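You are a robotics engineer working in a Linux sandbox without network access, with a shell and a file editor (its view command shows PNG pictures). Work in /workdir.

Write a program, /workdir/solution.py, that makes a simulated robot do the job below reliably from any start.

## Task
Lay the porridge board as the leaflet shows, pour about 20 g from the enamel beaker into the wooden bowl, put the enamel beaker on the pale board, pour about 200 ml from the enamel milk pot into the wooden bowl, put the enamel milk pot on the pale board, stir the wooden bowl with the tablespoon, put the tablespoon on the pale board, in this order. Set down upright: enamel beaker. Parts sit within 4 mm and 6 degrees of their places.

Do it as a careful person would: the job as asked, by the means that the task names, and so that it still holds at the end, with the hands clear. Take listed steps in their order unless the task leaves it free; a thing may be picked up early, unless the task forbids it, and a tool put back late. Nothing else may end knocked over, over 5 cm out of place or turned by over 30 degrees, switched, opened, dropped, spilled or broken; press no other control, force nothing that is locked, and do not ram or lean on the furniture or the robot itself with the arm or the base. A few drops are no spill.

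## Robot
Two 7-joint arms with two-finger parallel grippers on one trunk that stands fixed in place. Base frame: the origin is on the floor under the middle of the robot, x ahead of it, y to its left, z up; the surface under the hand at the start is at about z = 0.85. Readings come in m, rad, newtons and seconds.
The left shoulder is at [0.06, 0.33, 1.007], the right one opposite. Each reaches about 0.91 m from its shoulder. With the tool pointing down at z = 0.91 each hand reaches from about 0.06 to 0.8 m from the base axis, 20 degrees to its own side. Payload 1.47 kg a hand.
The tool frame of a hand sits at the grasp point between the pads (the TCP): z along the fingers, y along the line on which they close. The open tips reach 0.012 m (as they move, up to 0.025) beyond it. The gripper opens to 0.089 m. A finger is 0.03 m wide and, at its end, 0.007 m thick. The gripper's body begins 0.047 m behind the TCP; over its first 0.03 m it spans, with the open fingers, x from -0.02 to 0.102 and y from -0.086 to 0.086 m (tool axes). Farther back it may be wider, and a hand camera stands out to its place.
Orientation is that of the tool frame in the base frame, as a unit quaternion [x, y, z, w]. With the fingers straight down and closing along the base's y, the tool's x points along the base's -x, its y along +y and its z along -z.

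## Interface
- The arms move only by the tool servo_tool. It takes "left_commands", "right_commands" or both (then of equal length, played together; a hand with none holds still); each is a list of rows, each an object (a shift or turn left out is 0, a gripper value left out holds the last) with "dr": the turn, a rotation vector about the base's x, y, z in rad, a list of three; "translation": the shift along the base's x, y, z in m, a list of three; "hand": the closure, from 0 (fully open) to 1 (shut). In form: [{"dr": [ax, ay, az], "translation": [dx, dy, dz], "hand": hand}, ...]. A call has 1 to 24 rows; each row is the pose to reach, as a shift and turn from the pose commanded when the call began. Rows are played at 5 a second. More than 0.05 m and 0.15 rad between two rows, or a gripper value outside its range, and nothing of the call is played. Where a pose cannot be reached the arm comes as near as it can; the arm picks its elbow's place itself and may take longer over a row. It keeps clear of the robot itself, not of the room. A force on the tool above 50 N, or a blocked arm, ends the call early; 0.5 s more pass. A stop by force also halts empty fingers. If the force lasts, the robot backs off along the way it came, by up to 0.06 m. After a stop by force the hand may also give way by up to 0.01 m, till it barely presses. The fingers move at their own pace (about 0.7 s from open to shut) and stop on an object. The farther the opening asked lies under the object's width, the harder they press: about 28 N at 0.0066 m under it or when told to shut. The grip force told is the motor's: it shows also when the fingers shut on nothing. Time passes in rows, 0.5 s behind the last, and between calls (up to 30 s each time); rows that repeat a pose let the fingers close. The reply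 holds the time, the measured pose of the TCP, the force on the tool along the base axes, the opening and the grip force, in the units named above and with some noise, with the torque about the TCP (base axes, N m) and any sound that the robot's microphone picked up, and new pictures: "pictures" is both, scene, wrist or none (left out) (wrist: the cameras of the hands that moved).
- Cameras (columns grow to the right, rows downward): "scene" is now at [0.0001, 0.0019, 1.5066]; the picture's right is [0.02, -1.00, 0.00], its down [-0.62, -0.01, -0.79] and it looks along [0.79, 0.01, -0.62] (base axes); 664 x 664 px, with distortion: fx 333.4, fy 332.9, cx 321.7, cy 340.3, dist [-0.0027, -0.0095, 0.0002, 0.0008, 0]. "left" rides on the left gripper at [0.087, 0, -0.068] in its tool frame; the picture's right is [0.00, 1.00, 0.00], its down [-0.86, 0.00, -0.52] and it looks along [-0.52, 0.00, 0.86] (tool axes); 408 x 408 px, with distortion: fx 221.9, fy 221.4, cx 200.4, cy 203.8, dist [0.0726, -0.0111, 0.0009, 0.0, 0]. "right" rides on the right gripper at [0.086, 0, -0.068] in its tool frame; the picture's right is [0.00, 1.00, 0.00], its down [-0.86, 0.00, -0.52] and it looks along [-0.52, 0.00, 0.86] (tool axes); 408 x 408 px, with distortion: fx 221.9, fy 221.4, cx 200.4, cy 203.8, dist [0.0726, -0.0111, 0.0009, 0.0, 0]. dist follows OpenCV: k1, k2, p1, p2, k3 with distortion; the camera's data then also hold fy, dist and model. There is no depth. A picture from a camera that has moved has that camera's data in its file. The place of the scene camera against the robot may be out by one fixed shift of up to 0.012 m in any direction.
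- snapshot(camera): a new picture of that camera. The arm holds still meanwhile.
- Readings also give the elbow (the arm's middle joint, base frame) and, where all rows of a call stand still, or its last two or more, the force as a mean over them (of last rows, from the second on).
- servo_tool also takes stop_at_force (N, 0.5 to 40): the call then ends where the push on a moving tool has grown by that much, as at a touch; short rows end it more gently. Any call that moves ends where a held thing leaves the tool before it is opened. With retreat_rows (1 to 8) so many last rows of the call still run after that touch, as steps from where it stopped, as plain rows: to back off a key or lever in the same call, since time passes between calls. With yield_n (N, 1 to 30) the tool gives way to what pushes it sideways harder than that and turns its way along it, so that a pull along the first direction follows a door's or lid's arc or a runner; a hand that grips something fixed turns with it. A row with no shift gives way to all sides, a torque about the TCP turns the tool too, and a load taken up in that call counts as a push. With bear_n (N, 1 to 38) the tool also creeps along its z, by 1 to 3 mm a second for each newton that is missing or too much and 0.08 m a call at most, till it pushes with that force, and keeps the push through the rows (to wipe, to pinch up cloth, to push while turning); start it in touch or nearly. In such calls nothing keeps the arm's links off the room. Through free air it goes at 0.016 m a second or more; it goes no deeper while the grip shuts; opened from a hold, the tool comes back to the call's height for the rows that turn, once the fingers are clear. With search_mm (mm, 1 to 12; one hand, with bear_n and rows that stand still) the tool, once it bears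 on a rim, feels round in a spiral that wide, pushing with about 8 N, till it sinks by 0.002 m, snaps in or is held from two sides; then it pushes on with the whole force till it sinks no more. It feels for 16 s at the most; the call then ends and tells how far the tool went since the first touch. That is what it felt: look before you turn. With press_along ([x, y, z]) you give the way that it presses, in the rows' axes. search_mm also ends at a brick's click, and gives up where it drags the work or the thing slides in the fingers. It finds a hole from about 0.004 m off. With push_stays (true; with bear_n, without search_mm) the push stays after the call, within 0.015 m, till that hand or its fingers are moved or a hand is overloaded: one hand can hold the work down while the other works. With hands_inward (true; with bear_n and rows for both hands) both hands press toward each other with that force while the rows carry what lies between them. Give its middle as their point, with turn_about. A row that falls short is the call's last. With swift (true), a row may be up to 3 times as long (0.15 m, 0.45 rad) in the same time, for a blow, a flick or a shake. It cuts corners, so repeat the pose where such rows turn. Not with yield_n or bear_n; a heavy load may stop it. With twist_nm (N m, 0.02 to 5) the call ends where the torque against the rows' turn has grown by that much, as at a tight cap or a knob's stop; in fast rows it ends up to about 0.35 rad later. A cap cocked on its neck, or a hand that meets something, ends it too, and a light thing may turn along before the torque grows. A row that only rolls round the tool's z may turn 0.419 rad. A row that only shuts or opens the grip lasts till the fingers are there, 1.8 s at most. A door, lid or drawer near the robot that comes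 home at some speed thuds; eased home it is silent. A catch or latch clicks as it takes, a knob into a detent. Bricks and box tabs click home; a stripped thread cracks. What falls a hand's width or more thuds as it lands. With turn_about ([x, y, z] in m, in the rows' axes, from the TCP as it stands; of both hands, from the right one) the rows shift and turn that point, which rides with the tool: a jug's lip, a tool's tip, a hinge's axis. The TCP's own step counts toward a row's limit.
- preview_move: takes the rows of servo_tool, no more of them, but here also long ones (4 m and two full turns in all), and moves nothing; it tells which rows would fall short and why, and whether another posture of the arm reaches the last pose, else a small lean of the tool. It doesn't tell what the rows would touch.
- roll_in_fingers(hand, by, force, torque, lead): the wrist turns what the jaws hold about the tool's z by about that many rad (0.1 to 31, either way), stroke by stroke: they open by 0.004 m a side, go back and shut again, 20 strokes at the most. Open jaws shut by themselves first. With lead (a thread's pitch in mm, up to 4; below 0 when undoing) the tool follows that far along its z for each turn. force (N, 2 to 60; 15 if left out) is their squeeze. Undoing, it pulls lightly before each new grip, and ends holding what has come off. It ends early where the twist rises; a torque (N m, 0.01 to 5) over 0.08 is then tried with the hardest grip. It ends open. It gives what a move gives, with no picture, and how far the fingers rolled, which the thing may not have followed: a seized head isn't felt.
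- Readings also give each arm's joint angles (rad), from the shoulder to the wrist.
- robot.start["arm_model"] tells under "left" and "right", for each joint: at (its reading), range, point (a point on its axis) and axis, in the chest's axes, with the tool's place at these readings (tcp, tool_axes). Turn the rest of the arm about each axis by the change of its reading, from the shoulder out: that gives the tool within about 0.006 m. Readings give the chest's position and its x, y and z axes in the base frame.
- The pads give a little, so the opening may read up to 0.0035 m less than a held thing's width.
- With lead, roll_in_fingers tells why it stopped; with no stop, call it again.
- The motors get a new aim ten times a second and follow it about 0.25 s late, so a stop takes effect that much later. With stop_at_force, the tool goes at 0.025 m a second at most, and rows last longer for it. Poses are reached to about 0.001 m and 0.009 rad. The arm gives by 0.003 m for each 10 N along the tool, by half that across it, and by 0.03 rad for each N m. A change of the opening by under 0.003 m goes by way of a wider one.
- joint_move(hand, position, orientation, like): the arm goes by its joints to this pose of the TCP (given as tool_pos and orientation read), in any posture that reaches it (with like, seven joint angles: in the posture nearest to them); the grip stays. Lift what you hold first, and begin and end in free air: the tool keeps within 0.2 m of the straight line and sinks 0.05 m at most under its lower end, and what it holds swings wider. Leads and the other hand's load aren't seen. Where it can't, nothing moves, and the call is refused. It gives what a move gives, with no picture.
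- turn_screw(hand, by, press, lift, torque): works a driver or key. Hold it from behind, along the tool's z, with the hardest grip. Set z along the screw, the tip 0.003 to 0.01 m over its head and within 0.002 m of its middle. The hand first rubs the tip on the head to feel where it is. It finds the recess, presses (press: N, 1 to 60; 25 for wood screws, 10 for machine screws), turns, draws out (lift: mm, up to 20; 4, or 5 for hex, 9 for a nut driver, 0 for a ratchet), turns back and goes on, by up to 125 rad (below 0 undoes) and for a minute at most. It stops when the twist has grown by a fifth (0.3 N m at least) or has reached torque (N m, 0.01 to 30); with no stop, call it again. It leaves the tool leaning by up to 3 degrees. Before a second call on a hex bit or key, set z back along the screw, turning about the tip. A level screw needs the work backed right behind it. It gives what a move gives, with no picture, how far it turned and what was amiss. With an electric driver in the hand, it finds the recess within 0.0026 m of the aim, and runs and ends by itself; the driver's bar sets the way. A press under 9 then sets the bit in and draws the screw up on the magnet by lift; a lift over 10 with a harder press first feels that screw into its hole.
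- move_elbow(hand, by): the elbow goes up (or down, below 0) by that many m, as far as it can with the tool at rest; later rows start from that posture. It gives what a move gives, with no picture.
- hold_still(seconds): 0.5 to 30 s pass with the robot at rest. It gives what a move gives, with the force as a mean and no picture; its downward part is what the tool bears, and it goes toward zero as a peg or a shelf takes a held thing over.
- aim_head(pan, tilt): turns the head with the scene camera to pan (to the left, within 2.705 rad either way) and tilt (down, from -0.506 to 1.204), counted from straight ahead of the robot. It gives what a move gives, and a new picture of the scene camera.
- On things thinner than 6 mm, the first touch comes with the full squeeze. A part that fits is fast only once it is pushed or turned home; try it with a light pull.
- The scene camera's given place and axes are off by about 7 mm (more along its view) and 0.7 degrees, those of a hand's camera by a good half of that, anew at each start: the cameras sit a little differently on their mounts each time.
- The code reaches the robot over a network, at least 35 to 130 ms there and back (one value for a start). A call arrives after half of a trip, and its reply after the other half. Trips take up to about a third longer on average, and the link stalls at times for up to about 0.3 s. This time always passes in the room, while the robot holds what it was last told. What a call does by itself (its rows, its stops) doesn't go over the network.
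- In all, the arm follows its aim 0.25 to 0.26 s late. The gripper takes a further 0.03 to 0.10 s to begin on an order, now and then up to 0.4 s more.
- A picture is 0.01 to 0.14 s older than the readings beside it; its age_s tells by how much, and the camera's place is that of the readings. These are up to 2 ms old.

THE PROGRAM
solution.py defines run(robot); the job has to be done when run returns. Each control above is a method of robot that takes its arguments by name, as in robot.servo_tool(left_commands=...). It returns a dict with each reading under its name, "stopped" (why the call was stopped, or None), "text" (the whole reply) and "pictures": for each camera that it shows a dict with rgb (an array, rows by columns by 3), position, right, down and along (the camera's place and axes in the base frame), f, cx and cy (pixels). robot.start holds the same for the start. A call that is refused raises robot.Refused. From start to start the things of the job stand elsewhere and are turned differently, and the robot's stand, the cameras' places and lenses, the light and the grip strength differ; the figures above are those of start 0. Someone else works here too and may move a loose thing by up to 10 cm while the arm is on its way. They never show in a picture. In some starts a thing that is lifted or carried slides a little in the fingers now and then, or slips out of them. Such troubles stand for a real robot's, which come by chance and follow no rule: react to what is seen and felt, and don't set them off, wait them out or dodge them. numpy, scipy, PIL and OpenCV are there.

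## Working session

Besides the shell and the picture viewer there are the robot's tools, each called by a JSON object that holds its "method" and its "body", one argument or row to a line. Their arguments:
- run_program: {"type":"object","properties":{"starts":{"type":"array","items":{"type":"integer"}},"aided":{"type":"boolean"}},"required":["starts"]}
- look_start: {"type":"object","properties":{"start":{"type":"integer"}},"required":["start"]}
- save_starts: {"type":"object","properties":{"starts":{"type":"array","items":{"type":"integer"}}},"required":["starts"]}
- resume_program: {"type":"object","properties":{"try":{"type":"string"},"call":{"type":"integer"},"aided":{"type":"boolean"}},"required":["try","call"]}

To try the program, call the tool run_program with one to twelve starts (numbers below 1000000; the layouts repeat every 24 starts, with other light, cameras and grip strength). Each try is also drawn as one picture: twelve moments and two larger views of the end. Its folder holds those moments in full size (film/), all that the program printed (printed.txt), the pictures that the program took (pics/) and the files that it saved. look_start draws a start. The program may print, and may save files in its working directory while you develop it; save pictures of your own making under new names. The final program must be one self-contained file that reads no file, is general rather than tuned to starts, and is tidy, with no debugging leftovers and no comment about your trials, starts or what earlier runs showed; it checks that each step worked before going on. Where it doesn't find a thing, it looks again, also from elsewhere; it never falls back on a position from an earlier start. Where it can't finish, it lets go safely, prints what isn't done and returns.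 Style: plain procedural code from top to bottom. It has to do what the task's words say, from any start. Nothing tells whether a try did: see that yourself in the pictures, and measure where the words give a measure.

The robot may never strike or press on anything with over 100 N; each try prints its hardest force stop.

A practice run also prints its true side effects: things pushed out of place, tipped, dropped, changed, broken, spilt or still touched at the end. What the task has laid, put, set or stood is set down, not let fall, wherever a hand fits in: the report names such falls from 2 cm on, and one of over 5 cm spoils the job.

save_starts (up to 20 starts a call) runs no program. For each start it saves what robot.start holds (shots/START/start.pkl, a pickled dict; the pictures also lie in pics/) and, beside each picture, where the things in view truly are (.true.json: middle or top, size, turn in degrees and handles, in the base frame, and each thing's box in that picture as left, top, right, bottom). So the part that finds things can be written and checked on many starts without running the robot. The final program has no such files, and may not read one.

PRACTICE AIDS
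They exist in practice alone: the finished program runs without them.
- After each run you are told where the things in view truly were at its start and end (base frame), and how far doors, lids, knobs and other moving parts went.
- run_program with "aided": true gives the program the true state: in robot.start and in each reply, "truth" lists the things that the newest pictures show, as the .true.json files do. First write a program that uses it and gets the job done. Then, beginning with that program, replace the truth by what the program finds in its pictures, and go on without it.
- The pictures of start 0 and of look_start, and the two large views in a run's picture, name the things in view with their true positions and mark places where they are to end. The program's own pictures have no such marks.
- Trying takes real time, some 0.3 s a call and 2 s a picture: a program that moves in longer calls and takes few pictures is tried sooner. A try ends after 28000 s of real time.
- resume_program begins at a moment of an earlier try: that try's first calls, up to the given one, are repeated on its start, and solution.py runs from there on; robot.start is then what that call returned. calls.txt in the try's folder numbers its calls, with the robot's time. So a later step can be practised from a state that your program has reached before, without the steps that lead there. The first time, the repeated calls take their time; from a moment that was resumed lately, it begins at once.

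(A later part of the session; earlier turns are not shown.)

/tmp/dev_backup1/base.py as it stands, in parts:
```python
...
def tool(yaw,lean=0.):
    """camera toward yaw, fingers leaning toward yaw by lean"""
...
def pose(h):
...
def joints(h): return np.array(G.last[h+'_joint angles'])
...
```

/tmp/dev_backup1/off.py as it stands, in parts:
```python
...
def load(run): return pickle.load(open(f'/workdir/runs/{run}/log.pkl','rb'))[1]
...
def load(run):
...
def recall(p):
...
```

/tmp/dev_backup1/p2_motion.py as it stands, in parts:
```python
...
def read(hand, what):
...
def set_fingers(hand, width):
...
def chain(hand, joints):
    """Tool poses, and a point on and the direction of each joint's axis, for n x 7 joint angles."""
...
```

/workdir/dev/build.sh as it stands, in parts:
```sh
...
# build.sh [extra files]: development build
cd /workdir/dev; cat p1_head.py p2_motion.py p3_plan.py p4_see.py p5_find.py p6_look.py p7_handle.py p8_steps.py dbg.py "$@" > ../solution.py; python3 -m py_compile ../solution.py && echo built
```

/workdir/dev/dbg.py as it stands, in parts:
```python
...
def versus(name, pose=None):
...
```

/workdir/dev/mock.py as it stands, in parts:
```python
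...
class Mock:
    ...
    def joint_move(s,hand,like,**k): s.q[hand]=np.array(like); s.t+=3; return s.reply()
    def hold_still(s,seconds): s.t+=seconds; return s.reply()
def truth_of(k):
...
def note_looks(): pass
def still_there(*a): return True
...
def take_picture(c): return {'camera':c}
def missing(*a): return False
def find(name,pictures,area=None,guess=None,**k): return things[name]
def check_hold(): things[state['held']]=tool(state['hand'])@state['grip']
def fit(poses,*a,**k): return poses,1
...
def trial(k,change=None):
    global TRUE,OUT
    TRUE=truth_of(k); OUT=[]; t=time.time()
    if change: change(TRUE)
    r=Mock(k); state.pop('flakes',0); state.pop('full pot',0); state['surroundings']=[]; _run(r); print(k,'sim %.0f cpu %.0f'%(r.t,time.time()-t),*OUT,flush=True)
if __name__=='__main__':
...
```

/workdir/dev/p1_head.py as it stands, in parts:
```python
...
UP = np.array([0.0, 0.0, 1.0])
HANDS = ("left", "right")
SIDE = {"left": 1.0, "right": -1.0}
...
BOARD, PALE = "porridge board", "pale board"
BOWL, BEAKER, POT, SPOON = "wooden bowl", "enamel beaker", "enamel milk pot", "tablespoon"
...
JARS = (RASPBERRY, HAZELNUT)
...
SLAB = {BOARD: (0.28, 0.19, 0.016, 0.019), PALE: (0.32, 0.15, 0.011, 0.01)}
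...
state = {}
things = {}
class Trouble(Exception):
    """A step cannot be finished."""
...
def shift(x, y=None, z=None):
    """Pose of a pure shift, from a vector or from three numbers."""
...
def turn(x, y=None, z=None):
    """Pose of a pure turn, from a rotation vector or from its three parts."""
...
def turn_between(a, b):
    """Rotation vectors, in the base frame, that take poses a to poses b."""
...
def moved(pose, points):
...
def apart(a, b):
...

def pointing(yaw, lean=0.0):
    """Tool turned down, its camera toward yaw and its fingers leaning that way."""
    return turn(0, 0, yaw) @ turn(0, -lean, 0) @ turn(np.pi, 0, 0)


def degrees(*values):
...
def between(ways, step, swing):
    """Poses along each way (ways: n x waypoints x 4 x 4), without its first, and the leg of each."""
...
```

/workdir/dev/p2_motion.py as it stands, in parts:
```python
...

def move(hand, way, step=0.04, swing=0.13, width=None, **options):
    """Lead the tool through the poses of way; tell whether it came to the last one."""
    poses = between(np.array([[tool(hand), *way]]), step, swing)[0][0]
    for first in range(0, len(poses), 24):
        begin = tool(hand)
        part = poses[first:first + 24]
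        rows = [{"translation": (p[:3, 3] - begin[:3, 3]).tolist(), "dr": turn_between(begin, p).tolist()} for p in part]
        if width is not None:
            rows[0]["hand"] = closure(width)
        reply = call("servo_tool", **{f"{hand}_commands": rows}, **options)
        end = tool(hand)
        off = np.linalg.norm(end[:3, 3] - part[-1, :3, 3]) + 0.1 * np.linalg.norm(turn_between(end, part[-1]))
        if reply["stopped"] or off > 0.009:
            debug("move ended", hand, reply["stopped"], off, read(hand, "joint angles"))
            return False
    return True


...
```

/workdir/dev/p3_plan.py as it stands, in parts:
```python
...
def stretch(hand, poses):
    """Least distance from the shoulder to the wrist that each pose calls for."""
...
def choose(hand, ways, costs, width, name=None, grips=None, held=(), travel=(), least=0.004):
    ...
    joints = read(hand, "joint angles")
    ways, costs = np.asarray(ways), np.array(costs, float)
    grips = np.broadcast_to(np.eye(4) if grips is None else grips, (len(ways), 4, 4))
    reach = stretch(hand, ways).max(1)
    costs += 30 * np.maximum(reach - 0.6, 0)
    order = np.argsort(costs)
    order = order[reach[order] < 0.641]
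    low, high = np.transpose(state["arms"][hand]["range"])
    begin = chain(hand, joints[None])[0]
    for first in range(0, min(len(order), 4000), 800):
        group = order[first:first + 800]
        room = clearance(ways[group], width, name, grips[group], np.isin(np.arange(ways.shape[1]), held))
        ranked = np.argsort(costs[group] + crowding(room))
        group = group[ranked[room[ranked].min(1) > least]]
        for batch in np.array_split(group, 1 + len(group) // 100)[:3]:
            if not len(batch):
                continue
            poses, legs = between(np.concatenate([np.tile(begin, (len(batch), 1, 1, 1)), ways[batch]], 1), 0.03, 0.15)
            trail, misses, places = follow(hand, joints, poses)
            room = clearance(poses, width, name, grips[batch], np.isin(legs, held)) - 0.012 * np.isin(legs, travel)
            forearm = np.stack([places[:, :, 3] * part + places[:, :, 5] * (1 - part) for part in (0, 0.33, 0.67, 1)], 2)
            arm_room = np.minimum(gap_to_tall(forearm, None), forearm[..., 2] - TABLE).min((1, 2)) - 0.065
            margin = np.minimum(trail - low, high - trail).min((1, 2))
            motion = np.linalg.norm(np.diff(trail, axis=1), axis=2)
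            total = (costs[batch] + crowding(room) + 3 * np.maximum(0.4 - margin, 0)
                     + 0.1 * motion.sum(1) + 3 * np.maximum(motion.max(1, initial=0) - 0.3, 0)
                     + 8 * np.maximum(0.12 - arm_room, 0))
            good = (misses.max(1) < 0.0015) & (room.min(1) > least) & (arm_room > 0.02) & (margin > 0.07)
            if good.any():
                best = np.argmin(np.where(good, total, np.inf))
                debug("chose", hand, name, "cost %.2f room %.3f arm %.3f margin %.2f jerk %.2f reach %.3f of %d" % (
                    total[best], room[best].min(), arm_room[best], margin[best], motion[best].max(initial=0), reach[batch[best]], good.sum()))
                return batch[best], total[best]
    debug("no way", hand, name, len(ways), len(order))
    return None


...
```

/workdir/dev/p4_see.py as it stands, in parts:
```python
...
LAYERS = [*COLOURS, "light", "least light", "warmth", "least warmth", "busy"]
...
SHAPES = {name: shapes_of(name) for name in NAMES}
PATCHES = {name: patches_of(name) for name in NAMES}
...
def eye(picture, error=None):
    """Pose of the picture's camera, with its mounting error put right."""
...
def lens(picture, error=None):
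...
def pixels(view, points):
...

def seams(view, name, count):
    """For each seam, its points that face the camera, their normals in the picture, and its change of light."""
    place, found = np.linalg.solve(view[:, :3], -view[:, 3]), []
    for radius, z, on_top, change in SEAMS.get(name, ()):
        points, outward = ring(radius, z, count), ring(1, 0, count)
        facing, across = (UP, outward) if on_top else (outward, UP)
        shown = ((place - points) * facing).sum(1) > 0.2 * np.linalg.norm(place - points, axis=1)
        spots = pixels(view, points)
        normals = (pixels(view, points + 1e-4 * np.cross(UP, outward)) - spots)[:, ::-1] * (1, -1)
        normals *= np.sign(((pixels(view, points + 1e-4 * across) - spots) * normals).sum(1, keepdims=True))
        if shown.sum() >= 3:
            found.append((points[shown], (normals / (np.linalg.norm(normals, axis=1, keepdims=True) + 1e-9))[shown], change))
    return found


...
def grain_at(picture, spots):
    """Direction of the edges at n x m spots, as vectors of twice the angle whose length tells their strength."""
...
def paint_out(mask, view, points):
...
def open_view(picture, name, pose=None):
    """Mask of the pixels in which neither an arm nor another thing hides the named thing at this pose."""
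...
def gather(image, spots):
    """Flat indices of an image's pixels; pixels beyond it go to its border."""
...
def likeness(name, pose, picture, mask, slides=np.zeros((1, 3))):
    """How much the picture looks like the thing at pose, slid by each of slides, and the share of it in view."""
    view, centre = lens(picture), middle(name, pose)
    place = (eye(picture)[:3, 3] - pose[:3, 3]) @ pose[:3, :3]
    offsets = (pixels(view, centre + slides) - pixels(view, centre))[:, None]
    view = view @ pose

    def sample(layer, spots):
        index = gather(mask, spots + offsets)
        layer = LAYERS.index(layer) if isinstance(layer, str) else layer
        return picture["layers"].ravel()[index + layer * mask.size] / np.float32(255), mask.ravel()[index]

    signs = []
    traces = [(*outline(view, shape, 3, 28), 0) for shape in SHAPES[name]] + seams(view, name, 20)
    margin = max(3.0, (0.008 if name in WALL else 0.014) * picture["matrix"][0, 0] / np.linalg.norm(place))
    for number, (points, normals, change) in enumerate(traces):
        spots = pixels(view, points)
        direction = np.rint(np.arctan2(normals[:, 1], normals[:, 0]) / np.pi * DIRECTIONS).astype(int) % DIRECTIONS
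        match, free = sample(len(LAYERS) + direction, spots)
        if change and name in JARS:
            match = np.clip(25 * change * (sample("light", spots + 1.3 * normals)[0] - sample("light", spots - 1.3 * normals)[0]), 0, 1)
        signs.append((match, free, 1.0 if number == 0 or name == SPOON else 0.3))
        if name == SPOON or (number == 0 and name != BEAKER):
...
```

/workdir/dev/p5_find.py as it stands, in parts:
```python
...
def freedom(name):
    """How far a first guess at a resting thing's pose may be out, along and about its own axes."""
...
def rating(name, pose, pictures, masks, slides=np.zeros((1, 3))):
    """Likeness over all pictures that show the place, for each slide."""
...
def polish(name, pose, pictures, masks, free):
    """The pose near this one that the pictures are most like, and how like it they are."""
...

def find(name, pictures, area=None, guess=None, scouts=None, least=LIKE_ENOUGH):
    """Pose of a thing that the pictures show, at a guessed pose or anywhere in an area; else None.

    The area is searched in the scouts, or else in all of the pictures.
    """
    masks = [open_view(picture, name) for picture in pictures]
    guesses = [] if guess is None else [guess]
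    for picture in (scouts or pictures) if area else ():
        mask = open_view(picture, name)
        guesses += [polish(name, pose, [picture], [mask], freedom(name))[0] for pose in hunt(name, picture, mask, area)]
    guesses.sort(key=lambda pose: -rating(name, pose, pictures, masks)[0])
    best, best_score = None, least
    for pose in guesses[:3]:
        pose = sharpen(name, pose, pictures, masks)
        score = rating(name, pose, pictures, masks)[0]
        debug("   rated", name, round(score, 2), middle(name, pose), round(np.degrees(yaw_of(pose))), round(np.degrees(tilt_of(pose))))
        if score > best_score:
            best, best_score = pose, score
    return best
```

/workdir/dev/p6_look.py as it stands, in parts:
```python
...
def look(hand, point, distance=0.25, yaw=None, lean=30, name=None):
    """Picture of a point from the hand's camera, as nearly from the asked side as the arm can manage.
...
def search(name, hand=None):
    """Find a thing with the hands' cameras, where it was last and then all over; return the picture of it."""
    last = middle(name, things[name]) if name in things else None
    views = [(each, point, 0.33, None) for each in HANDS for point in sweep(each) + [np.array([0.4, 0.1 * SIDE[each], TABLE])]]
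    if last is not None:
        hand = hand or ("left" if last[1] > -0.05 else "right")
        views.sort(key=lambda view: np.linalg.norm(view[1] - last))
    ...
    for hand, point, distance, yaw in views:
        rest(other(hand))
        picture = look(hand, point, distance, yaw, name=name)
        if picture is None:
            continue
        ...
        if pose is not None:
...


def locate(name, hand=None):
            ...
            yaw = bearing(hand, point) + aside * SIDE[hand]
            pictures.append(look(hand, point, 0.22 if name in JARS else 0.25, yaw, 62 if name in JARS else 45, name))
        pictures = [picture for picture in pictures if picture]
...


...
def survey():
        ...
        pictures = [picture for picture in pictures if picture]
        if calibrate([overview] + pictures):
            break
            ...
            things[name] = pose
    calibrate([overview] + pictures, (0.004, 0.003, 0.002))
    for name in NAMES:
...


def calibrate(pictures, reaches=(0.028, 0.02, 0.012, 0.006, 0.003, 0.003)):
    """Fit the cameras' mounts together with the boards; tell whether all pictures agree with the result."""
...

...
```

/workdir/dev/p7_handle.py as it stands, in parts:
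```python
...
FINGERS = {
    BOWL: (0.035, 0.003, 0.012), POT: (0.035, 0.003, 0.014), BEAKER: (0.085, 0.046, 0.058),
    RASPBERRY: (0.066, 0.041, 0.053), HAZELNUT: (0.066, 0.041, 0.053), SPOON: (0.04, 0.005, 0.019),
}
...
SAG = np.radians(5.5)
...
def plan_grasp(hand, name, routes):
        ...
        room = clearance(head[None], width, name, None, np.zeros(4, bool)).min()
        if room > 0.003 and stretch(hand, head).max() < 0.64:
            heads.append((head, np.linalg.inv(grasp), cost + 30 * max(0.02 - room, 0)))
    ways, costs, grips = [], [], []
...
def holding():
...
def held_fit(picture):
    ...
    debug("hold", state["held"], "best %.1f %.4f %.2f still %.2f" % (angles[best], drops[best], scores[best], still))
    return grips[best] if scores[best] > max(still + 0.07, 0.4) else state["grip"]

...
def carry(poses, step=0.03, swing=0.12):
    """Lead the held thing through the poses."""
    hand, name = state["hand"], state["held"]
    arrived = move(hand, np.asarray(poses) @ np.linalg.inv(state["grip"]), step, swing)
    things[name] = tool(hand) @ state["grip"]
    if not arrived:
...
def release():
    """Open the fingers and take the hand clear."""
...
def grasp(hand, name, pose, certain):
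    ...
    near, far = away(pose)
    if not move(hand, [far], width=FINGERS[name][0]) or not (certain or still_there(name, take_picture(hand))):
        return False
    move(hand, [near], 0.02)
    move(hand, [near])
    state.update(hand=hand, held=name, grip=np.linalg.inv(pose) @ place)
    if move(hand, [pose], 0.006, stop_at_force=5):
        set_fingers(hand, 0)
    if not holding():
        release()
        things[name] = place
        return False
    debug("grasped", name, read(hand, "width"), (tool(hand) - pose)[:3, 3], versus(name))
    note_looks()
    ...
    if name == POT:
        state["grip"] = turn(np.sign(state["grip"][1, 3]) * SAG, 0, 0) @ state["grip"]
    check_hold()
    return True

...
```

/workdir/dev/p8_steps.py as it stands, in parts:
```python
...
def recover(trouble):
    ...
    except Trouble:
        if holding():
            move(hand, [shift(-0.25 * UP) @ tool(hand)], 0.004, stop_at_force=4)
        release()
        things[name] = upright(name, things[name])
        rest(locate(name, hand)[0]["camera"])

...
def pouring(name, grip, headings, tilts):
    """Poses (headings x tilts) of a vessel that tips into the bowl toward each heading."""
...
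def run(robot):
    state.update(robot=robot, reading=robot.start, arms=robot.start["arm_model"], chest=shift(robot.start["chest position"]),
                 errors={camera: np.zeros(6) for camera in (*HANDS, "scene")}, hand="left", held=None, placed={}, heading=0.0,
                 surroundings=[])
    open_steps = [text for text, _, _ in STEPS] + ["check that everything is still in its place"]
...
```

View /tmp/m0.png

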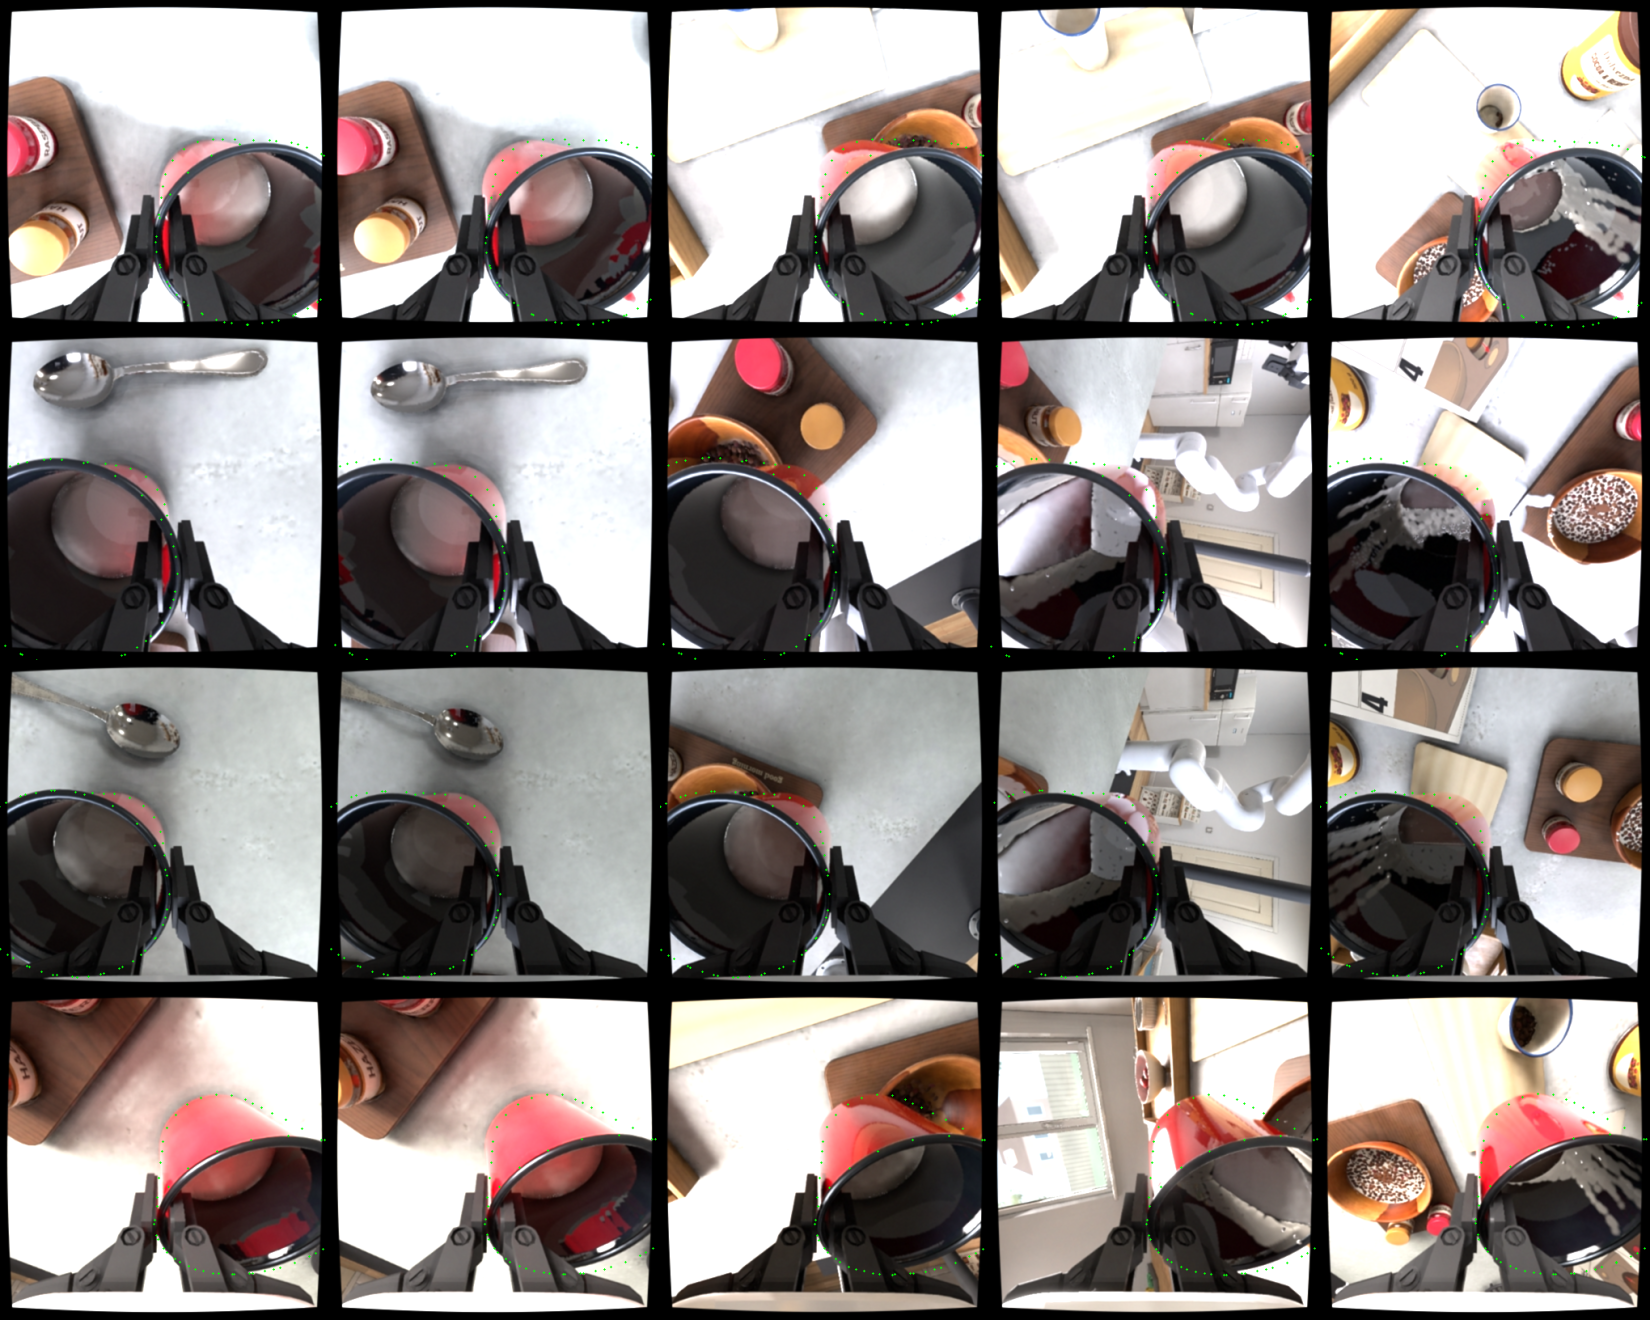

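```bash
cd /workdir; cat > /tmp/c6.py <<'E'
exec(open('/workdir/dev/off.py').read())
def debug(*a): pass
def scores_of(picture,grips):
    pose, (points, grain) = tool(state["hand"]), state["looks"]
    now = grain_at(picture, pixels(lens(picture) @ pose, moved(grips, points)))
    return (now * grain).sum((1, 2)) / np.sqrt((now * now).sum((1, 2)) * (grain * grain).sum() + 1e-9)
for run in ('014_start0','014_start1','014_start23','015_start2','015_start8','015_start13','015_start16'):
    P=load(run); I=[i for i,p in enumerate(P) if p['held']==POT and p['cam']!='scene' and 'pour' not in p['tag']]
    if not I or 'note' not in P[I[0]]['tag']: print(run,[P[i]['tag'] for i in I]); continue
    pic=recall(P[I[0]]); take_picture=lambda c:pic; note_looks(); g=state['grip']; print(run,'lean %.0f'%np.degrees(np.arccos(-g[2,2])))
    for k,i in enumerate(I[1:]):
        pic=recall(P[i]); state['grip']=g; pose=tool('left')
        axis=np.cross(g[:3,2],g[:3,3]*(0,1,0)); axis/=np.linalg.norm(axis)
        A,D,S=np.mgrid[-24:25:1.5,0:0.0201:0.00125,-3:9.1:1].reshape(3,-1) if k==0 else np.mgrid[-24:25:1.5,0:0.0201:0.00125,-2:2.1:1].reshape(3,-1)
        pads=shift(0,0,0.008)
        G=np.array([shift(d*pose[2,:3]*(-1,0,-1))@pads@turn(0,np.radians(a),0)@turn(np.radians(s)*axis)@np.linalg.inv(pads) for a,d,s in zip(A,D,S)])@g
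        sc=scores_of(pic,G)-0.002*np.abs(A)-2*D; b=np.argmax(sc); st=np.argmax(np.where((np.abs(A)<2)&(D<0.002),sc,-1))
        z=np.argmax(np.where((np.abs(A)<2)&(D<0.002)&(S==0),sc,-1))
        TRUTH.update({t['name']:t for t in P[i]['truth']})
        print('  ',i,'best %.1f %.4f sag %.0f %.2f | still %.1f %.4f sag %.0f %.2f | nosag %.2f'%(A[b],D[b],S[b],sc[b],A[st],D[st],S[st],sc[st],sc[z]),versus(POT,pose@G[st]))
        if k==0: g=state['grip']=G[st]; note_looks()
E
python3 /tmp/c6.py
```

```text
014_start0 ['233 check_hold', '237 check_hold', '241 check_hold']
014_start1 ['222 check_hold', '224 check_hold', '227 check_hold', '249 check_hold', '253 check_hold', '257 check_hold']
014_start23 ['187 check_hold', '191 check_hold', '209 check_hold', '213 check_hold', '217 check_hold']
015_start2 lean 20
   162 best 9.0 0.0063 sag 2 0.71 | still 1.5 0.0013 sag 4 0.63 | nosag 0.59 | err mm [ 1.5 -5.6  1.8] yaw -153/-156 tilt 5.4/7
   164 best 0.0 0.0000 sag 0 0.61 | still 0.0 0.0000 sag 0 0.61 | nosag 0.61 | err mm [ 1.2 -4.8  2.7] yaw -155/-157 tilt 2.5/2
   166 best 0.0 0.0000 sag 0 0.64 | still 0.0 0.0000 sag 0 0.64 | nosag 0.64 | err mm [ 1.5 -5.   2.3] yaw -155/-158 tilt 7.6/8
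   171 best -1.5 0.0000 sag 1 0.61 | still -1.5 0.0000 sag 1 0.61 | nosag 0.59 | err mm [-0.7 -3.5  1.8] yaw -156/-158 tilt 5.9/8
   173 best -1.5 0.0000 sag 2 0.71 | still -1.5 0.0000 sag 2 0.71 | nosag 0.70 | err mm [ 3.7 -1.7  1.2] yaw -91/-93 tilt 6.1/8
015_start8 lean 20
   172 best 7.5 0.0063 sag 1 0.68 | still 0.0 0.0000 sag 6 0.62 | nosag 0.59 | err mm [ 2.8 -0.3 -1.5] yaw 99/102 tilt 6.8/6
   174 best 0.0 0.0000 sag 1 0.62 | still 0.0 0.0000 sag 1 0.62 | nosag 0.61 | err mm [ 1.4  1.3 -1.6] yaw 136/139 tilt 13.2/12
   179 best 0.0 0.0000 sag 0 0.62 | still 0.0 0.0000 sag 0 0.62 | nosag 0.62 | err mm [ 1.8  1.7 -0.9] yaw 136/139 tilt 13.2/12
   181 best 0.0 0.0000 sag 0 0.80 | still 0.0 0.0000 sag 0 0.80 | nosag 0.80 | err mm [ 2.   1.8 -0.5] yaw 123/126 tilt 13.5/12
015_start13 lean 20
   218 best 7.5 0.0063 sag 4 0.74 | still 0.0 0.0000 sag 4 0.70 | nosag 0.65 | err mm [2.5 1.6 1.4] yaw 96/97 tilt 5.1/6
   220 best 0.0 0.0000 sag 1 0.77 | still 0.0 0.0000 sag 1 0.77 | nosag 0.74 | err mm [1.5 1.7 1.2] yaw 110/110 tilt 0.9/2
   225 best 0.0 0.0013 sag 0 0.68 | still 0.0 0.0013 sag 0 0.68 | nosag 0.68 | err mm [2.7 1.5 1.2] yaw 110/110 tilt 1.4/2
   227 best 0.0 0.0000 sag 1 0.82 | still 0.0 0.0000 sag 1 0.82 | nosag 0.81 | err mm [2.2 1.6 0.5] yaw 94/95 tilt 13.4/12
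015_start16 lean 0
   144 best 0.0 0.0000 sag 3 0.77 | still 0.0 0.0000 sag 3 0.77 | nosag 0.64 | err mm [ 2.6 -2.6  2.5] yaw -120/-122 tilt 4.6/6
   146 best 0.0 0.0000 sag 1 0.62 | still 0.0 0.0000 sag 1 0.62 | nosag 0.60 | err mm [ 0. -3.  2.] yaw -180/178 tilt 2.2/1
   151 best 0.0 0.0013 sag -1 0.56 | still 0.0 0.0013 sag -1 0.56 | nosag 0.55 | err mm [-0.7 -4.   3.5] yaw 180/178 tilt 3.5/1
   153 best 0.0 0.0000 sag 0 0.74 | still 0.0 0.0000 sag 0 0.74 | nosag 0.74 | err mm [ 3.2 -0.7  3.2] yaw -90/-92 tilt 2.8/1
```

```bash
cd /workdir; cp -r dev /tmp/dev_015; python3 - <<'E'
import re
def sub(f,a,b,n=1):
    s=open('dev/'+f).read(); assert s.count(a)>=1,(f,a); assert n==0 or s.count(a)==n,(f,a,s.count(a)); open('dev/'+f,'w').write(s.replace(a,b))
# ---- motion
sub('p2_motion.py','''def move(hand, way,''','''def rows_through(hand, poses):
    begin = tool(hand)
    return [{"translation": (pose - begin)[:3, 3].tolist(), "dr": turn_between(begin, pose).tolist()} for pose in poses]


def can_follow(hand, poses):
    """Whether the robot itself expects to get through the poses."""
    rows = rows_through(hand, poses[::-1 - len(poses) // 24][::-1])
    reply = state["robot"].preview_move(**{f"{hand}_commands": rows})
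    debug("   preview", reply["text"][:200]) if f"{hand} hand would fall short" in reply else None
    return f"{hand} hand would fall short" not in reply


def move(hand, way,''')
sub('p2_motion.py','''        begin = tool(hand)
        part = poses[first:first + 24]
        rows = [{"translation": (p[:3, 3] - begin[:3, 3]).tolist(), "dr": turn_between(begin, p).tolist()} for p in part]
''','''        part = poses[first:first + 24]
        rows = rows_through(hand, part)
''')
# ---- planning
sub('p3_plan.py','''            if good.any():
                best = np.argmin(np.where(good, total, np.inf))
                debug("chose", hand, name, "cost %.2f room %.3f arm %.3f margin %.2f jerk %.2f reach %.3f of %d" % (
                    total[best], room[best].min(), arm_room[best], margin[best], motion[best].max(initial=0), reach[batch[best]], good.sum()))
                return batch[best], total[best]
''','''            for best in np.flatnonzero(good)[np.argsort(total[good])][[0, 1, 3, 8, 20][:0]]:
                pass
''')
sub('p3_plan.py','''            for best in np.flatnonzero(good)[np.argsort(total[good])][[0, 1, 3, 8, 20][:0]]:
                pass
''','''            for best in np.flatnonzero(good)[np.argsort(total[good])][::1 + good.sum() // 8]:
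                if can_follow(hand, poses[best]):
                    debug("chose", hand, name, "cost %.2f room %.3f arm %.3f margin %.2f jerk %.2f reach %.3f own %.2f of %d" % (total[best], room[best].min(), arm_room[best], margin[best], motion[best].max(initial=0), reach[batch[best]], own_room[best], good.sum()))
                    return batch[best], total[best]
''')
sub('p3_plan.py','''            margin = np.minimum(trail - low''','''            own_room = np.min([np.linalg.norm(forearm[..., :2] - post, axis=-1) for post in posts], (0, 2, 3))
            margin = np.minimum(trail - low''')
sub('p3_plan.py','''                     + 8 * np.maximum(0.12 - arm_room, 0))''','''                     + 8 * np.maximum(0.12 - arm_room, 0) + 25 * np.maximum(0.24 - own_room, 0))''')
sub('p3_plan.py','''    begin = chain(hand, joints[None])[0]
''','''    begin = chain(hand, joints[None])[0]
    posts = MAST, (0.06, -0.33 * SIDE[hand])
''')
sub('p1_head.py','''GRAM = ''','''MAST = (-0.15, 0.0)
GRAM = ''')
# ---- finding
sub('p5_find.py','''def find(name, pictures''','''def shows_wall(name, pose, pictures, masks):
    """Whether the pictures show the pot's red wall or a jar's label, which flat look-alikes on the table lack."""
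    if name not in (POT, *JARS):
        return True
    colour, _, points, facing = PATCHES[name][1]
    matches = []
    for picture, mask in zip(pictures, masks):
        view = lens(picture) @ pose
        index = gather(mask, pixels(view, points[faces(view, points, facing)]))
        matches += list(picture["layers"][LAYERS.index(colour)].ravel()[index[mask.ravel()[index] > 0]] / 255)
    debug("   wall", name, len(matches), np.round(np.mean(matches or [0]), 2)) if len(matches) < 5 or np.mean(matches) < 0.3 else None
    return len(matches) >= 3 and np.mean(matches) > 0.1


def find(name, pictures''')
sub('p5_find.py','''        if score > best_score:''','''        if score > best_score and shows_wall(name, pose, pictures, masks):''')
sub('p4_see.py','''def seams(view, name, count):
    """For each seam, its points that face the camera, their normals in the picture, and its change of light."""
    place, found = np.linalg.solve(view[:, :3], -view[:, 3]), []
''','''def faces(view, points, normals):
    """Which of the points on a surface with these normals face the camera."""
    sight = np.linalg.solve(view[:, :3], -view[:, 3]) - points
    return (sight * normals).sum(1) > 0.2 * np.linalg.norm(sight, axis=1)


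def seams(view, name, count):
    """For each seam, its points that face the camera, their normals in the picture, and its change of light."""
    found = []
''')
sub('p4_see.py','''        shown = ((place - points) * facing).sum(1) > 0.2 * np.linalg.norm(place - points, axis=1)
''','''        shown = faces(view, points, facing)
''',2)
sub('p4_see.py','''    place = (eye(picture)[:3, 3] - pose[:3, 3]) @ pose[:3, :3]
    offsets''','''    zoom = picture["matrix"][0, 0] / np.linalg.norm(eye(picture)[:3, 3] - pose[:3, 3])
    offsets''')
sub('p4_see.py','''0.014) * picture["matrix"][0, 0] / np.linalg.norm(place))''','''0.014) * zoom)''')
# ---- looking
sub('p6_look.py','''        picture = look(hand, point, distance, yaw, name=name)''','''        picture = look(hand, point, distance, yaw, 52 if name in (POT, *JARS) else 30, name)''')
sub('p6_look.py','''yaw, 62 if name in JARS else 45, name))''','''yaw, 62 if name in (POT, *JARS) else 45, name))''')
sub('p6_look.py','''        if calibrate([overview] + pictures):''','''        if calibrate(overview, pictures):''')
sub('p6_look.py','''    calibrate([overview] + pictures, (0.004, 0.003, 0.002))''','''    calibrate(overview, pictures)''')
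s=open('dev/p6_look.py').read()
a=s.index('def calibrate('); b=s.index('def missing(')
s=s[:a]+'''def calibrate(overview, pictures):
    """Place the boards by the hands' pictures and fit the cameras' mounts to them; tell whether all pictures agree."""
    seen = things[BOARD][:3, 3]
    for name in SLAB:
        masks = [open_view(picture, name) for picture in pictures]
        for step in (0.008, 0.004):
            slides = np.mgrid[-8:9, -8:9, 0:1].reshape(3, -1).T * step
            things[name] = shift(slides[np.argmax(rating(name, things[name], pictures, masks, slides))]) @ things[name]
        things[name] = polish(name, things[name], pictures, masks, freedom(name))[0]
    state["errors"]["scene"][:3] += (things[BOARD][:3, 3] - seen) @ overview["pose"][:3, :3]
    boards, agreed = fit({name: things[name] for name in SLAB}, [overview] + pictures, {name: freedom(name) for name in SLAB},
                         (0.016, 0.012, 0.008, 0.006, 0.004, 0.003, 0.003), (*HANDS, "scene"))
    things.update(boards)
    debug("calibrated", round(agreed, 2), *[np.round(1000 * v) for v in state["errors"].values()])
    return agreed > 0.74 and not any(missing(BOARD, picture, 0.7) for picture in [overview] + pictures)


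'''+s[b:]
open('dev/p6_look.py','w').write(s)
# ---- handling
sub('p7_handle.py','''        if room > 0.003 and stretch(hand, head).max() < 0.64:
            heads.append((head, np.linalg.inv(grasp), cost + 30 * max(0.02 - room, 0)))''','''        failures = sum(apart(pose, failed) < 0.02 and np.linalg.norm(turn_between(pose, failed)) < 0.4 for failed in state["failed"])
        if room > 0.003 and stretch(hand, head).max() < 0.64:
            heads.append((head, np.linalg.inv(grasp), cost + 30 * max(0.02 - room, 0) + 2 * failures))''')
sub('p7_handle.py','''    return grips[best] if scores[best] > max(still + 0.07, 0.4) else state["grip"]''','''    return grips[best] if scores[best] > max(still + (0.15 if state["held"] == POT else 0.07), 0.4) else state["grip"]''')
sub('p7_handle.py','''    """Lead the held thing through the poses."""
    hand, name = state["hand"], state["held"]
    arrived = move(hand, np.asarray(poses) @ np.linalg.inv(state["grip"]), step, swing)
''','''    """Lead the held thing through the poses; where it cannot go on, bring it back the way it came."""
    hand, name = state["hand"], state["held"]
    way = np.array([tool(hand), *(np.asarray(poses) @ np.linalg.inv(state["grip"]))])
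    arrived = move(hand, way[1:], step, swing)
    if not arrived and holding():
        way = np.r_[way[:1], between(way[None], step, swing)[0][0]]
        move(hand, way[np.argmin(misfit(way, tool(hand)))::-1])
''')
sub('p2_motion.py','''        end = tool(hand)
        off = np.linalg.norm(end[:3, 3] - part[-1, :3, 3]) + 0.1 * np.linalg.norm(turn_between(end, part[-1]))
        if reply["stopped"] or off > 0.009:
            debug("move ended", hand, reply["stopped"], off, read(hand, "joint angles"))''','''        if reply["stopped"] or misfit(tool(hand), part[-1]) > 0.009:
            debug("move ended", hand, reply["stopped"], misfit(tool(hand), part[-1]), read(hand, "joint angles"), "" if reply["stopped"] else [l for l in reply["text"].split("\\n") if "short" in l or "near" in l])''')
sub('p1_head.py','''def pointing(''','''def misfit(a, b):
    """Distance between poses, a radian counting for 0.1 m."""
    return np.linalg.norm((a - b)[..., :3, 3], axis=-1) + 0.1 * np.linalg.norm(turn_between(a, b), axis=-1)


def pointing(''')
sub('p7_handle.py','''        failures = sum(apart(pose, failed) < 0.02 and np.linalg.norm(turn_between(pose, failed)) < 0.4 for failed in state["failed"])''','''        failures = sum(misfit(pose, failed) < 0.045 for failed in state["failed"])''')
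sub('p7_handle.py','''    if not move(hand, [far], width=FINGERS[name][0]) or not (certain or still_there(name, take_picture(hand))):
        return False
    move(hand, [near], 0.02)
    move(hand, [near])
    state.update(hand=hand, held=name, grip=np.linalg.inv(pose) @ place)
    if move(hand, [pose], 0.006, stop_at_force=5):
        set_fingers(hand, 0)
    if not holding():
        release()
        things[name] = place
        return False
''','''    arrived = move(hand, [far], width=FINGERS[name][0])
    if arrived and not (certain or still_there(name, take_picture(hand))):
        return False
    state.update(hand=hand, held=name, grip=np.linalg.inv(pose) @ place)
    if arrived and move(hand, [near], 0.02) and move(hand, [near]) and move(hand, [pose], 0.006, stop_at_force=5):
        set_fingers(hand, 0)
    if not holding():
        release()
        things[name] = place
        state["failed"].append(pose)
        return False
''')
sub('p7_handle.py','''        state["grip"] = turn(np.sign(state["grip"][1, 3]) * SAG, 0, 0) @ state["grip"]
    check_hold()
''','''        tangent = np.cross(state["grip"][:3, 2], (0, np.sign(state["grip"][1, 3]), 0))
        state["grip"] = turn(SAG * tangent) @ state["grip"]
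    check_hold()
    if name == POT:
        note_looks()
''')
# ---- steps
sub('p8_steps.py','''heading=0.0,
                 surroundings=[])''','''heading=0.0,
                 surroundings=[], failed=[])''')
sub('p8_steps.py','''        if holding():
            move(hand, [shift(-0.25 * UP) @ tool(hand)], 0.004, stop_at_force=4)
''','''        if holding():
            move(hand, [shift(-0.3 * UP) @ tool(hand)], 0.004, stop_at_force=4)
        if holding() and not state["reading"]["stopped"]:
            raise Trouble(f"the {name} can be set down nowhere and stays in the hand")
''')
E
sed -i "s/    def hold_still(s,seconds)/    def preview_move(s,**k): return {}\n    def hold_still(s,seconds)/" dev/mock.py; sed -i "s/state\['surroundings'\]=\[\]$/state['surroundings']=[]; state['failed']=[]/" dev/off.py; grep -n "def reset" dev/off.py
```

```text
10:def reset(): state['errors']={c:np.zeros(6) for c in ('left','right','scene')}; things.clear(); state['surroundings']=[]; state['failed']=[]
```

```bash
cd /workdir; for s in 2 8 13 16; do echo "== $s"; grep "lot at\|weighed\|beaker weighs\|flakes poured" runs/015_start$s/printed.txt | awk '{ if ($3=="lot") printf "%s:%s ", $5, $7; else if ($3=="weighed") printf "w "; else print $0}'; echo; done
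```

```text
== 2
[173 670|1184] beaker weighs 106.59676714722588
100.0:1.76 100.0:0.10 100.5:-0.00 101.0:0.80 101.0:4.70 100.3:0.13 100.8:1.68 100.8:3.88 w 100.1:1.60 100.1:0.17 100.6:0.59 101.1:0.06 101.6:0.96 101.6:1.44 101.6:0.06 102.1:0.05 102.6:0.10 103.1:0.08 103.6:0.03 104.1:0.08 104.6:0.01 105.1:0.30 105.6:1.71 w 105.6:0.94 w 105.6:0.97 105.6:0.13 106.1:1.79 106.1:1.28 w 106.1:0.07 106.6:0.13 107.1:0.11 107.6:0.10 108.1:0.10 108.6:0.97 108.6:0.27 109.1:2.51 w 108.4:2.30 w w w 107.7:0.04 108.2:0.20 108.7:0.25 w w 109.2:0.11 109.7:0.10 110.2:0.02 110.7:0.08 111.2:0.26 w w w w w w 111.7:0.58 w w 111.0:0.03 w 111.5:0.34 w 111.5:0.40 w 111.5:0.11 112.0:0.06 w 112.5:0.21 113.0:0.42 113.0:0.17 113.5:0.12 114.0:0.17 w 114.5:0.12 w 115.0:0.07 w w w 115.5:0.05 116.0:0.13 w 116.5:0.05 117.0:0.19 w 117.0:-0.00 117.5:0.14 w 118.0:0.24 w 118.0:0.20 w 118.0:0.09 118.5:0.03 w 119.0:-0.00 119.5:0.14 120.0:0.11 w 120.5:0.09 121.0:0.10 w 121.5:-0.00 122.0:-0.00 122.5:-0.00 123.0:-0.00 123.5:-0.00 124.0:-0.00 124.5:-0.00 125.0:-0.00 125.5:-0.00 126.0:-0.00 [376 1899|3281] flakes poured [106.6858  19.6466   0.5819] [0.6813 1.0479 0.1853]

== 8
[219 782|1289] beaker weighs 104.84927916120579
100.0:0.08 100.5:0.11 101.0:0.20 101.5:0.38 102.0:0.68 102.0:-0.00 102.5:0.70 102.5:2.64 101.8:3.62 101.1:0.93 101.1:1.22 w 101.1:0.01 101.6:-0.00 102.1:0.02 102.6:-0.00 103.1:0.03 103.6:1.27 103.6:0.52 104.1:0.46 104.6:1.68 104.6:0.01 105.1:0.01 105.6:2.16 w 104.9:0.18 105.4:0.32 105.9:0.26 106.4:0.01 106.9:0.63 106.9:0.04 107.4:1.14 107.4:1.20 107.4:0.05 107.9:0.33 108.4:1.45 108.4:1.15 w 108.4:0.05 108.9:0.08 109.4:0.27 109.9:1.08 109.9:2.93 w w w w 109.2:0.50 w w w 109.2:0.39 109.2:0.07 w 109.7:0.08 110.2:0.03 110.7:0.02 111.2:-0.00 111.7:0.02 112.2:-0.00 112.7:0.02 113.2:0.03 113.7:0.09 114.2:-0.00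 114.7:-0.00 115.2:0.08 115.7:0.12 116.2:0.61 w w w w w w 116.2:0.04 116.7:-0.00 117.2:-0.00 117.7:0.19 w 118.2:-0.00 118.7:-0.00 119.2:-0.00 119.7:-0.00 120.2:-0.00 120.7:-0.00 w 121.2:-0.00 121.7:-0.00 122.2:-0.00 122.7:-0.00 123.2:-0.00 123.7:-0.00 124.2:-0.00 124.7:-0.00 125.2:-0.00 125.7:-0.00 [394 1511|2630] flakes poured [105.0056  18.9531   0.7378] [0.6794 1.0394 0.1907]

== 13
[332 938|1586] beaker weighs 106.45114314839086
100.0:0.15 100.5:0.01 101.0:0.15 101.5:0.13 102.0:0.09 102.5:0.75 102.5:0.47 103.0:0.04 103.5:1.05 103.5:3.54 102.8:0.46 103.3:2.20 102.6:0.67 102.6:0.39 103.1:0.01 103.6:1.43 w 103.6:0.96 103.6:0.78 103.6:1.44 103.6:0.19 104.1:0.96 w 104.1:0.07 104.6:0.99 104.6:1.13 104.6:0.50 105.1:0.86 105.1:1.72 w 105.1:0.65 105.1:0.04 105.6:0.10 106.1:0.24 106.6:0.68 106.6:0.16 107.1:0.59 107.6:0.51 108.1:1.17 w w 108.1:0.05 108.6:0.49 w 108.6:0.87 108.6:0.42 w w w w w w w w w 109.1:0.04 109.6:0.09 110.1:0.19 w 110.1:0.24 w 110.1:0.07 110.6:0.05 w 111.1:0.01 111.6:0.07 112.1:0.09 w 112.6:0.17 112.6:0.20 w 112.6:0.05 w 113.1:0.10 113.6:0.13 w 114.1:-0.00 114.6:0.03 115.1:0.21 w 115.1:0.08 115.6:0.11 w 116.1:0.09 116.6:0.23 w 116.6:0.18 w 116.6:0.12 w 117.1:0.08 117.6:0.18 w 117.6:0.03 118.1:0.04 w 118.6:-0.00 119.1:0.11 119.6:0.05 w 120.1:0.07 120.6:1.84 w w w w w w 119.9:-0.00 120.4:-0.00 w [519 2224|3703] flakes poured [106.5281  20.0711   0.6105] [0.6791 1.0246 0.1799]

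== 16
[189 716|1256] beaker weighs 106.08708315130335
100.0:1.06 100.0:1.48 100.0:0.19 100.5:0.87 100.5:1.50 100.5:5.25 w 99.8:0.03 100.3:1.11 100.3:0.34 100.8:1.02 100.8:0.26 101.3:0.12 101.8:-0.00 102.3:0.43 102.8:0.25 103.3:1.96 102.6:2.20 w 101.9:1.04 101.9:0.65 101.9:0.76 101.9:0.65 101.9:1.35 w 101.9:0.12 102.4:0.47 102.9:0.86 102.9:0.81 102.9:0.95 102.9:0.35 103.4:0.11 103.9:0.09 104.4:0.59 w 104.9:0.21 105.4:0.55 105.9:1.27 105.9:1.05 105.9:1.01 105.9:0.91 105.9:0.68 105.9:0.11 106.4:0.08 106.9:0.56 107.4:0.06 107.9:2.16 107.2:0.37 107.7:1.30 107.7:0.06 108.2:1.72 108.2:0.77 w 108.2:0.63 108.2:1.03 108.2:0.58 108.7:0.23 109.2:1.26 w 109.2:0.50 109.7:0.12 110.2:0.11 110.7:0.13 111.2:2.15 w 110.5:2.80 w w w w w w w w w w [326 1365|2519] flakes poured [106.1132  19.9187   0.5604] [0.679  1.0289 0.1927]
```

```bash
cd /workdir; cat > /tmp/c7.py <<'E'
exec(open('/workdir/dev/off.py').read())
for run in ('015_start2','015_start8','015_start13','015_start16'):
    P=load(run); S=pickle.load(open(f'runs/{run}/saves.pkl','rb')); i=next(i for i,p in enumerate(P) if 'floor' in p['tag']); pic=recall(P[i]); st=S[P[i]['call']][0]
    out=[]
    for tilt in (70,78,85,90,97,105,115):
        pose=pouring(BEAKER,state['grip'],[st['heading']],[tilt])[0,0]; T=pose@np.linalg.inv(state['grip'])
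        q=dict(pic); q['pose']=T@np.linalg.inv(tool('left'))@pic['pose']
        g=np.mgrid[-47:48:2,-47:48:2].reshape(2,-1).T/1000; g=g[np.hypot(*g.T)<0.047]; g=np.c_[g,np.full(len(g),0.012)]
        sp=pixels(lens(q)@things[BOWL],g); ins=pic['inside'].ravel()[gather(pic['inside'],sp)]>0
        m=open_view(pic,BOWL,None) if 0 else None
        mask=pic['inside'].copy(); paint_out(mask,lens(q),moved(pose,SHAPES[BEAKER][0]))
        for part in pic['arms'][:5]: paint_out(mask,lens(pic),part)
        fr=mask.ravel()[gather(mask,sp)]>0
        c=moved(np.linalg.inv(things[BOWL]),[eye(q)[:3,3]])[0]; x=g+(c-g)*((0.063-0.012)/(c[2]-0.012)); rim=np.hypot(*x[:,:2].T)<0.072
        out.append('%d: in %.2f free %.2f rim %.2f z %.3f r %.3f |'%(tilt,ins.mean(),fr.mean(),(fr&rim).mean(),c[2],np.hypot(*c[:2])))
    print(run,*out,sep='\n  ')
E
python3 /tmp/c7.py
```

```text
015_start2
  70: in 1.00 free 1.00 rim 1.00 z 0.177 r 0.071 |
  78: in 1.00 free 1.00 rim 1.00 z 0.157 r 0.083 |
  85: in 1.00 free 1.00 rim 1.00 z 0.138 r 0.091 |
  90: in 1.00 free 1.00 rim 1.00 z 0.124 r 0.096 |
  97: in 0.97 free 0.97 rim 0.97 z 0.113 r 0.101 |
  105: in 0.87 free 0.87 rim 0.87 z 0.104 r 0.104 |
  115: in 0.48 free 0.48 rim 0.48 z 0.104 r 0.106 |
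015_start8
  70: in 1.00 free 1.00 rim 1.00 z 0.174 r 0.061 |
  78: in 0.98 free 0.98 rim 0.98 z 0.155 r 0.072 |
  85: in 0.95 free 0.95 rim 0.95 z 0.138 r 0.080 |
  90: in 0.93 free 0.93 rim 0.93 z 0.125 r 0.086 |
  97: in 0.87 free 0.87 rim 0.87 z 0.115 r 0.090 |
  105: in 0.73 free 0.73 rim 0.73 z 0.107 r 0.094 |
  115: in 0.31 free 0.31 rim 0.31 z 0.109 r 0.096 |
015_start13
  70: in 1.00 free 1.00 rim 1.00 z 0.181 r 0.070 |
  78: in 1.00 free 1.00 rim 1.00 z 0.161 r 0.081 |
  85: in 0.99 free 0.99 rim 0.99 z 0.142 r 0.090 |
  90: in 0.98 free 0.98 rim 0.98 z 0.128 r 0.096 |
  97: in 0.94 free 0.94 rim 0.94 z 0.117 r 0.101 |
  105: in 0.82 free 0.82 rim 0.82 z 0.108 r 0.105 |
  115: in 0.41 free 0.41 rim 0.41 z 0.108 r 0.107 |
015_start16
  70: in 1.00 free 1.00 rim 1.00 z 0.184 r 0.069 |
  78: in 1.00 free 1.00 rim 1.00 z 0.164 r 0.081 |
  85: in 0.99 free 0.99 rim 0.99 z 0.145 r 0.090 |
  90: in 0.98 free 0.98 rim 0.98 z 0.131 r 0.096 |
  97: in 0.93 free 0.93 rim 0.93 z 0.120 r 0.101 |
  105: in 0.82 free 0.82 rim 0.82 z 0.111 r 0.106 |
  115: in 0.41 free 0.41 rim 0.41 z 0.111 r 0.108 |
```

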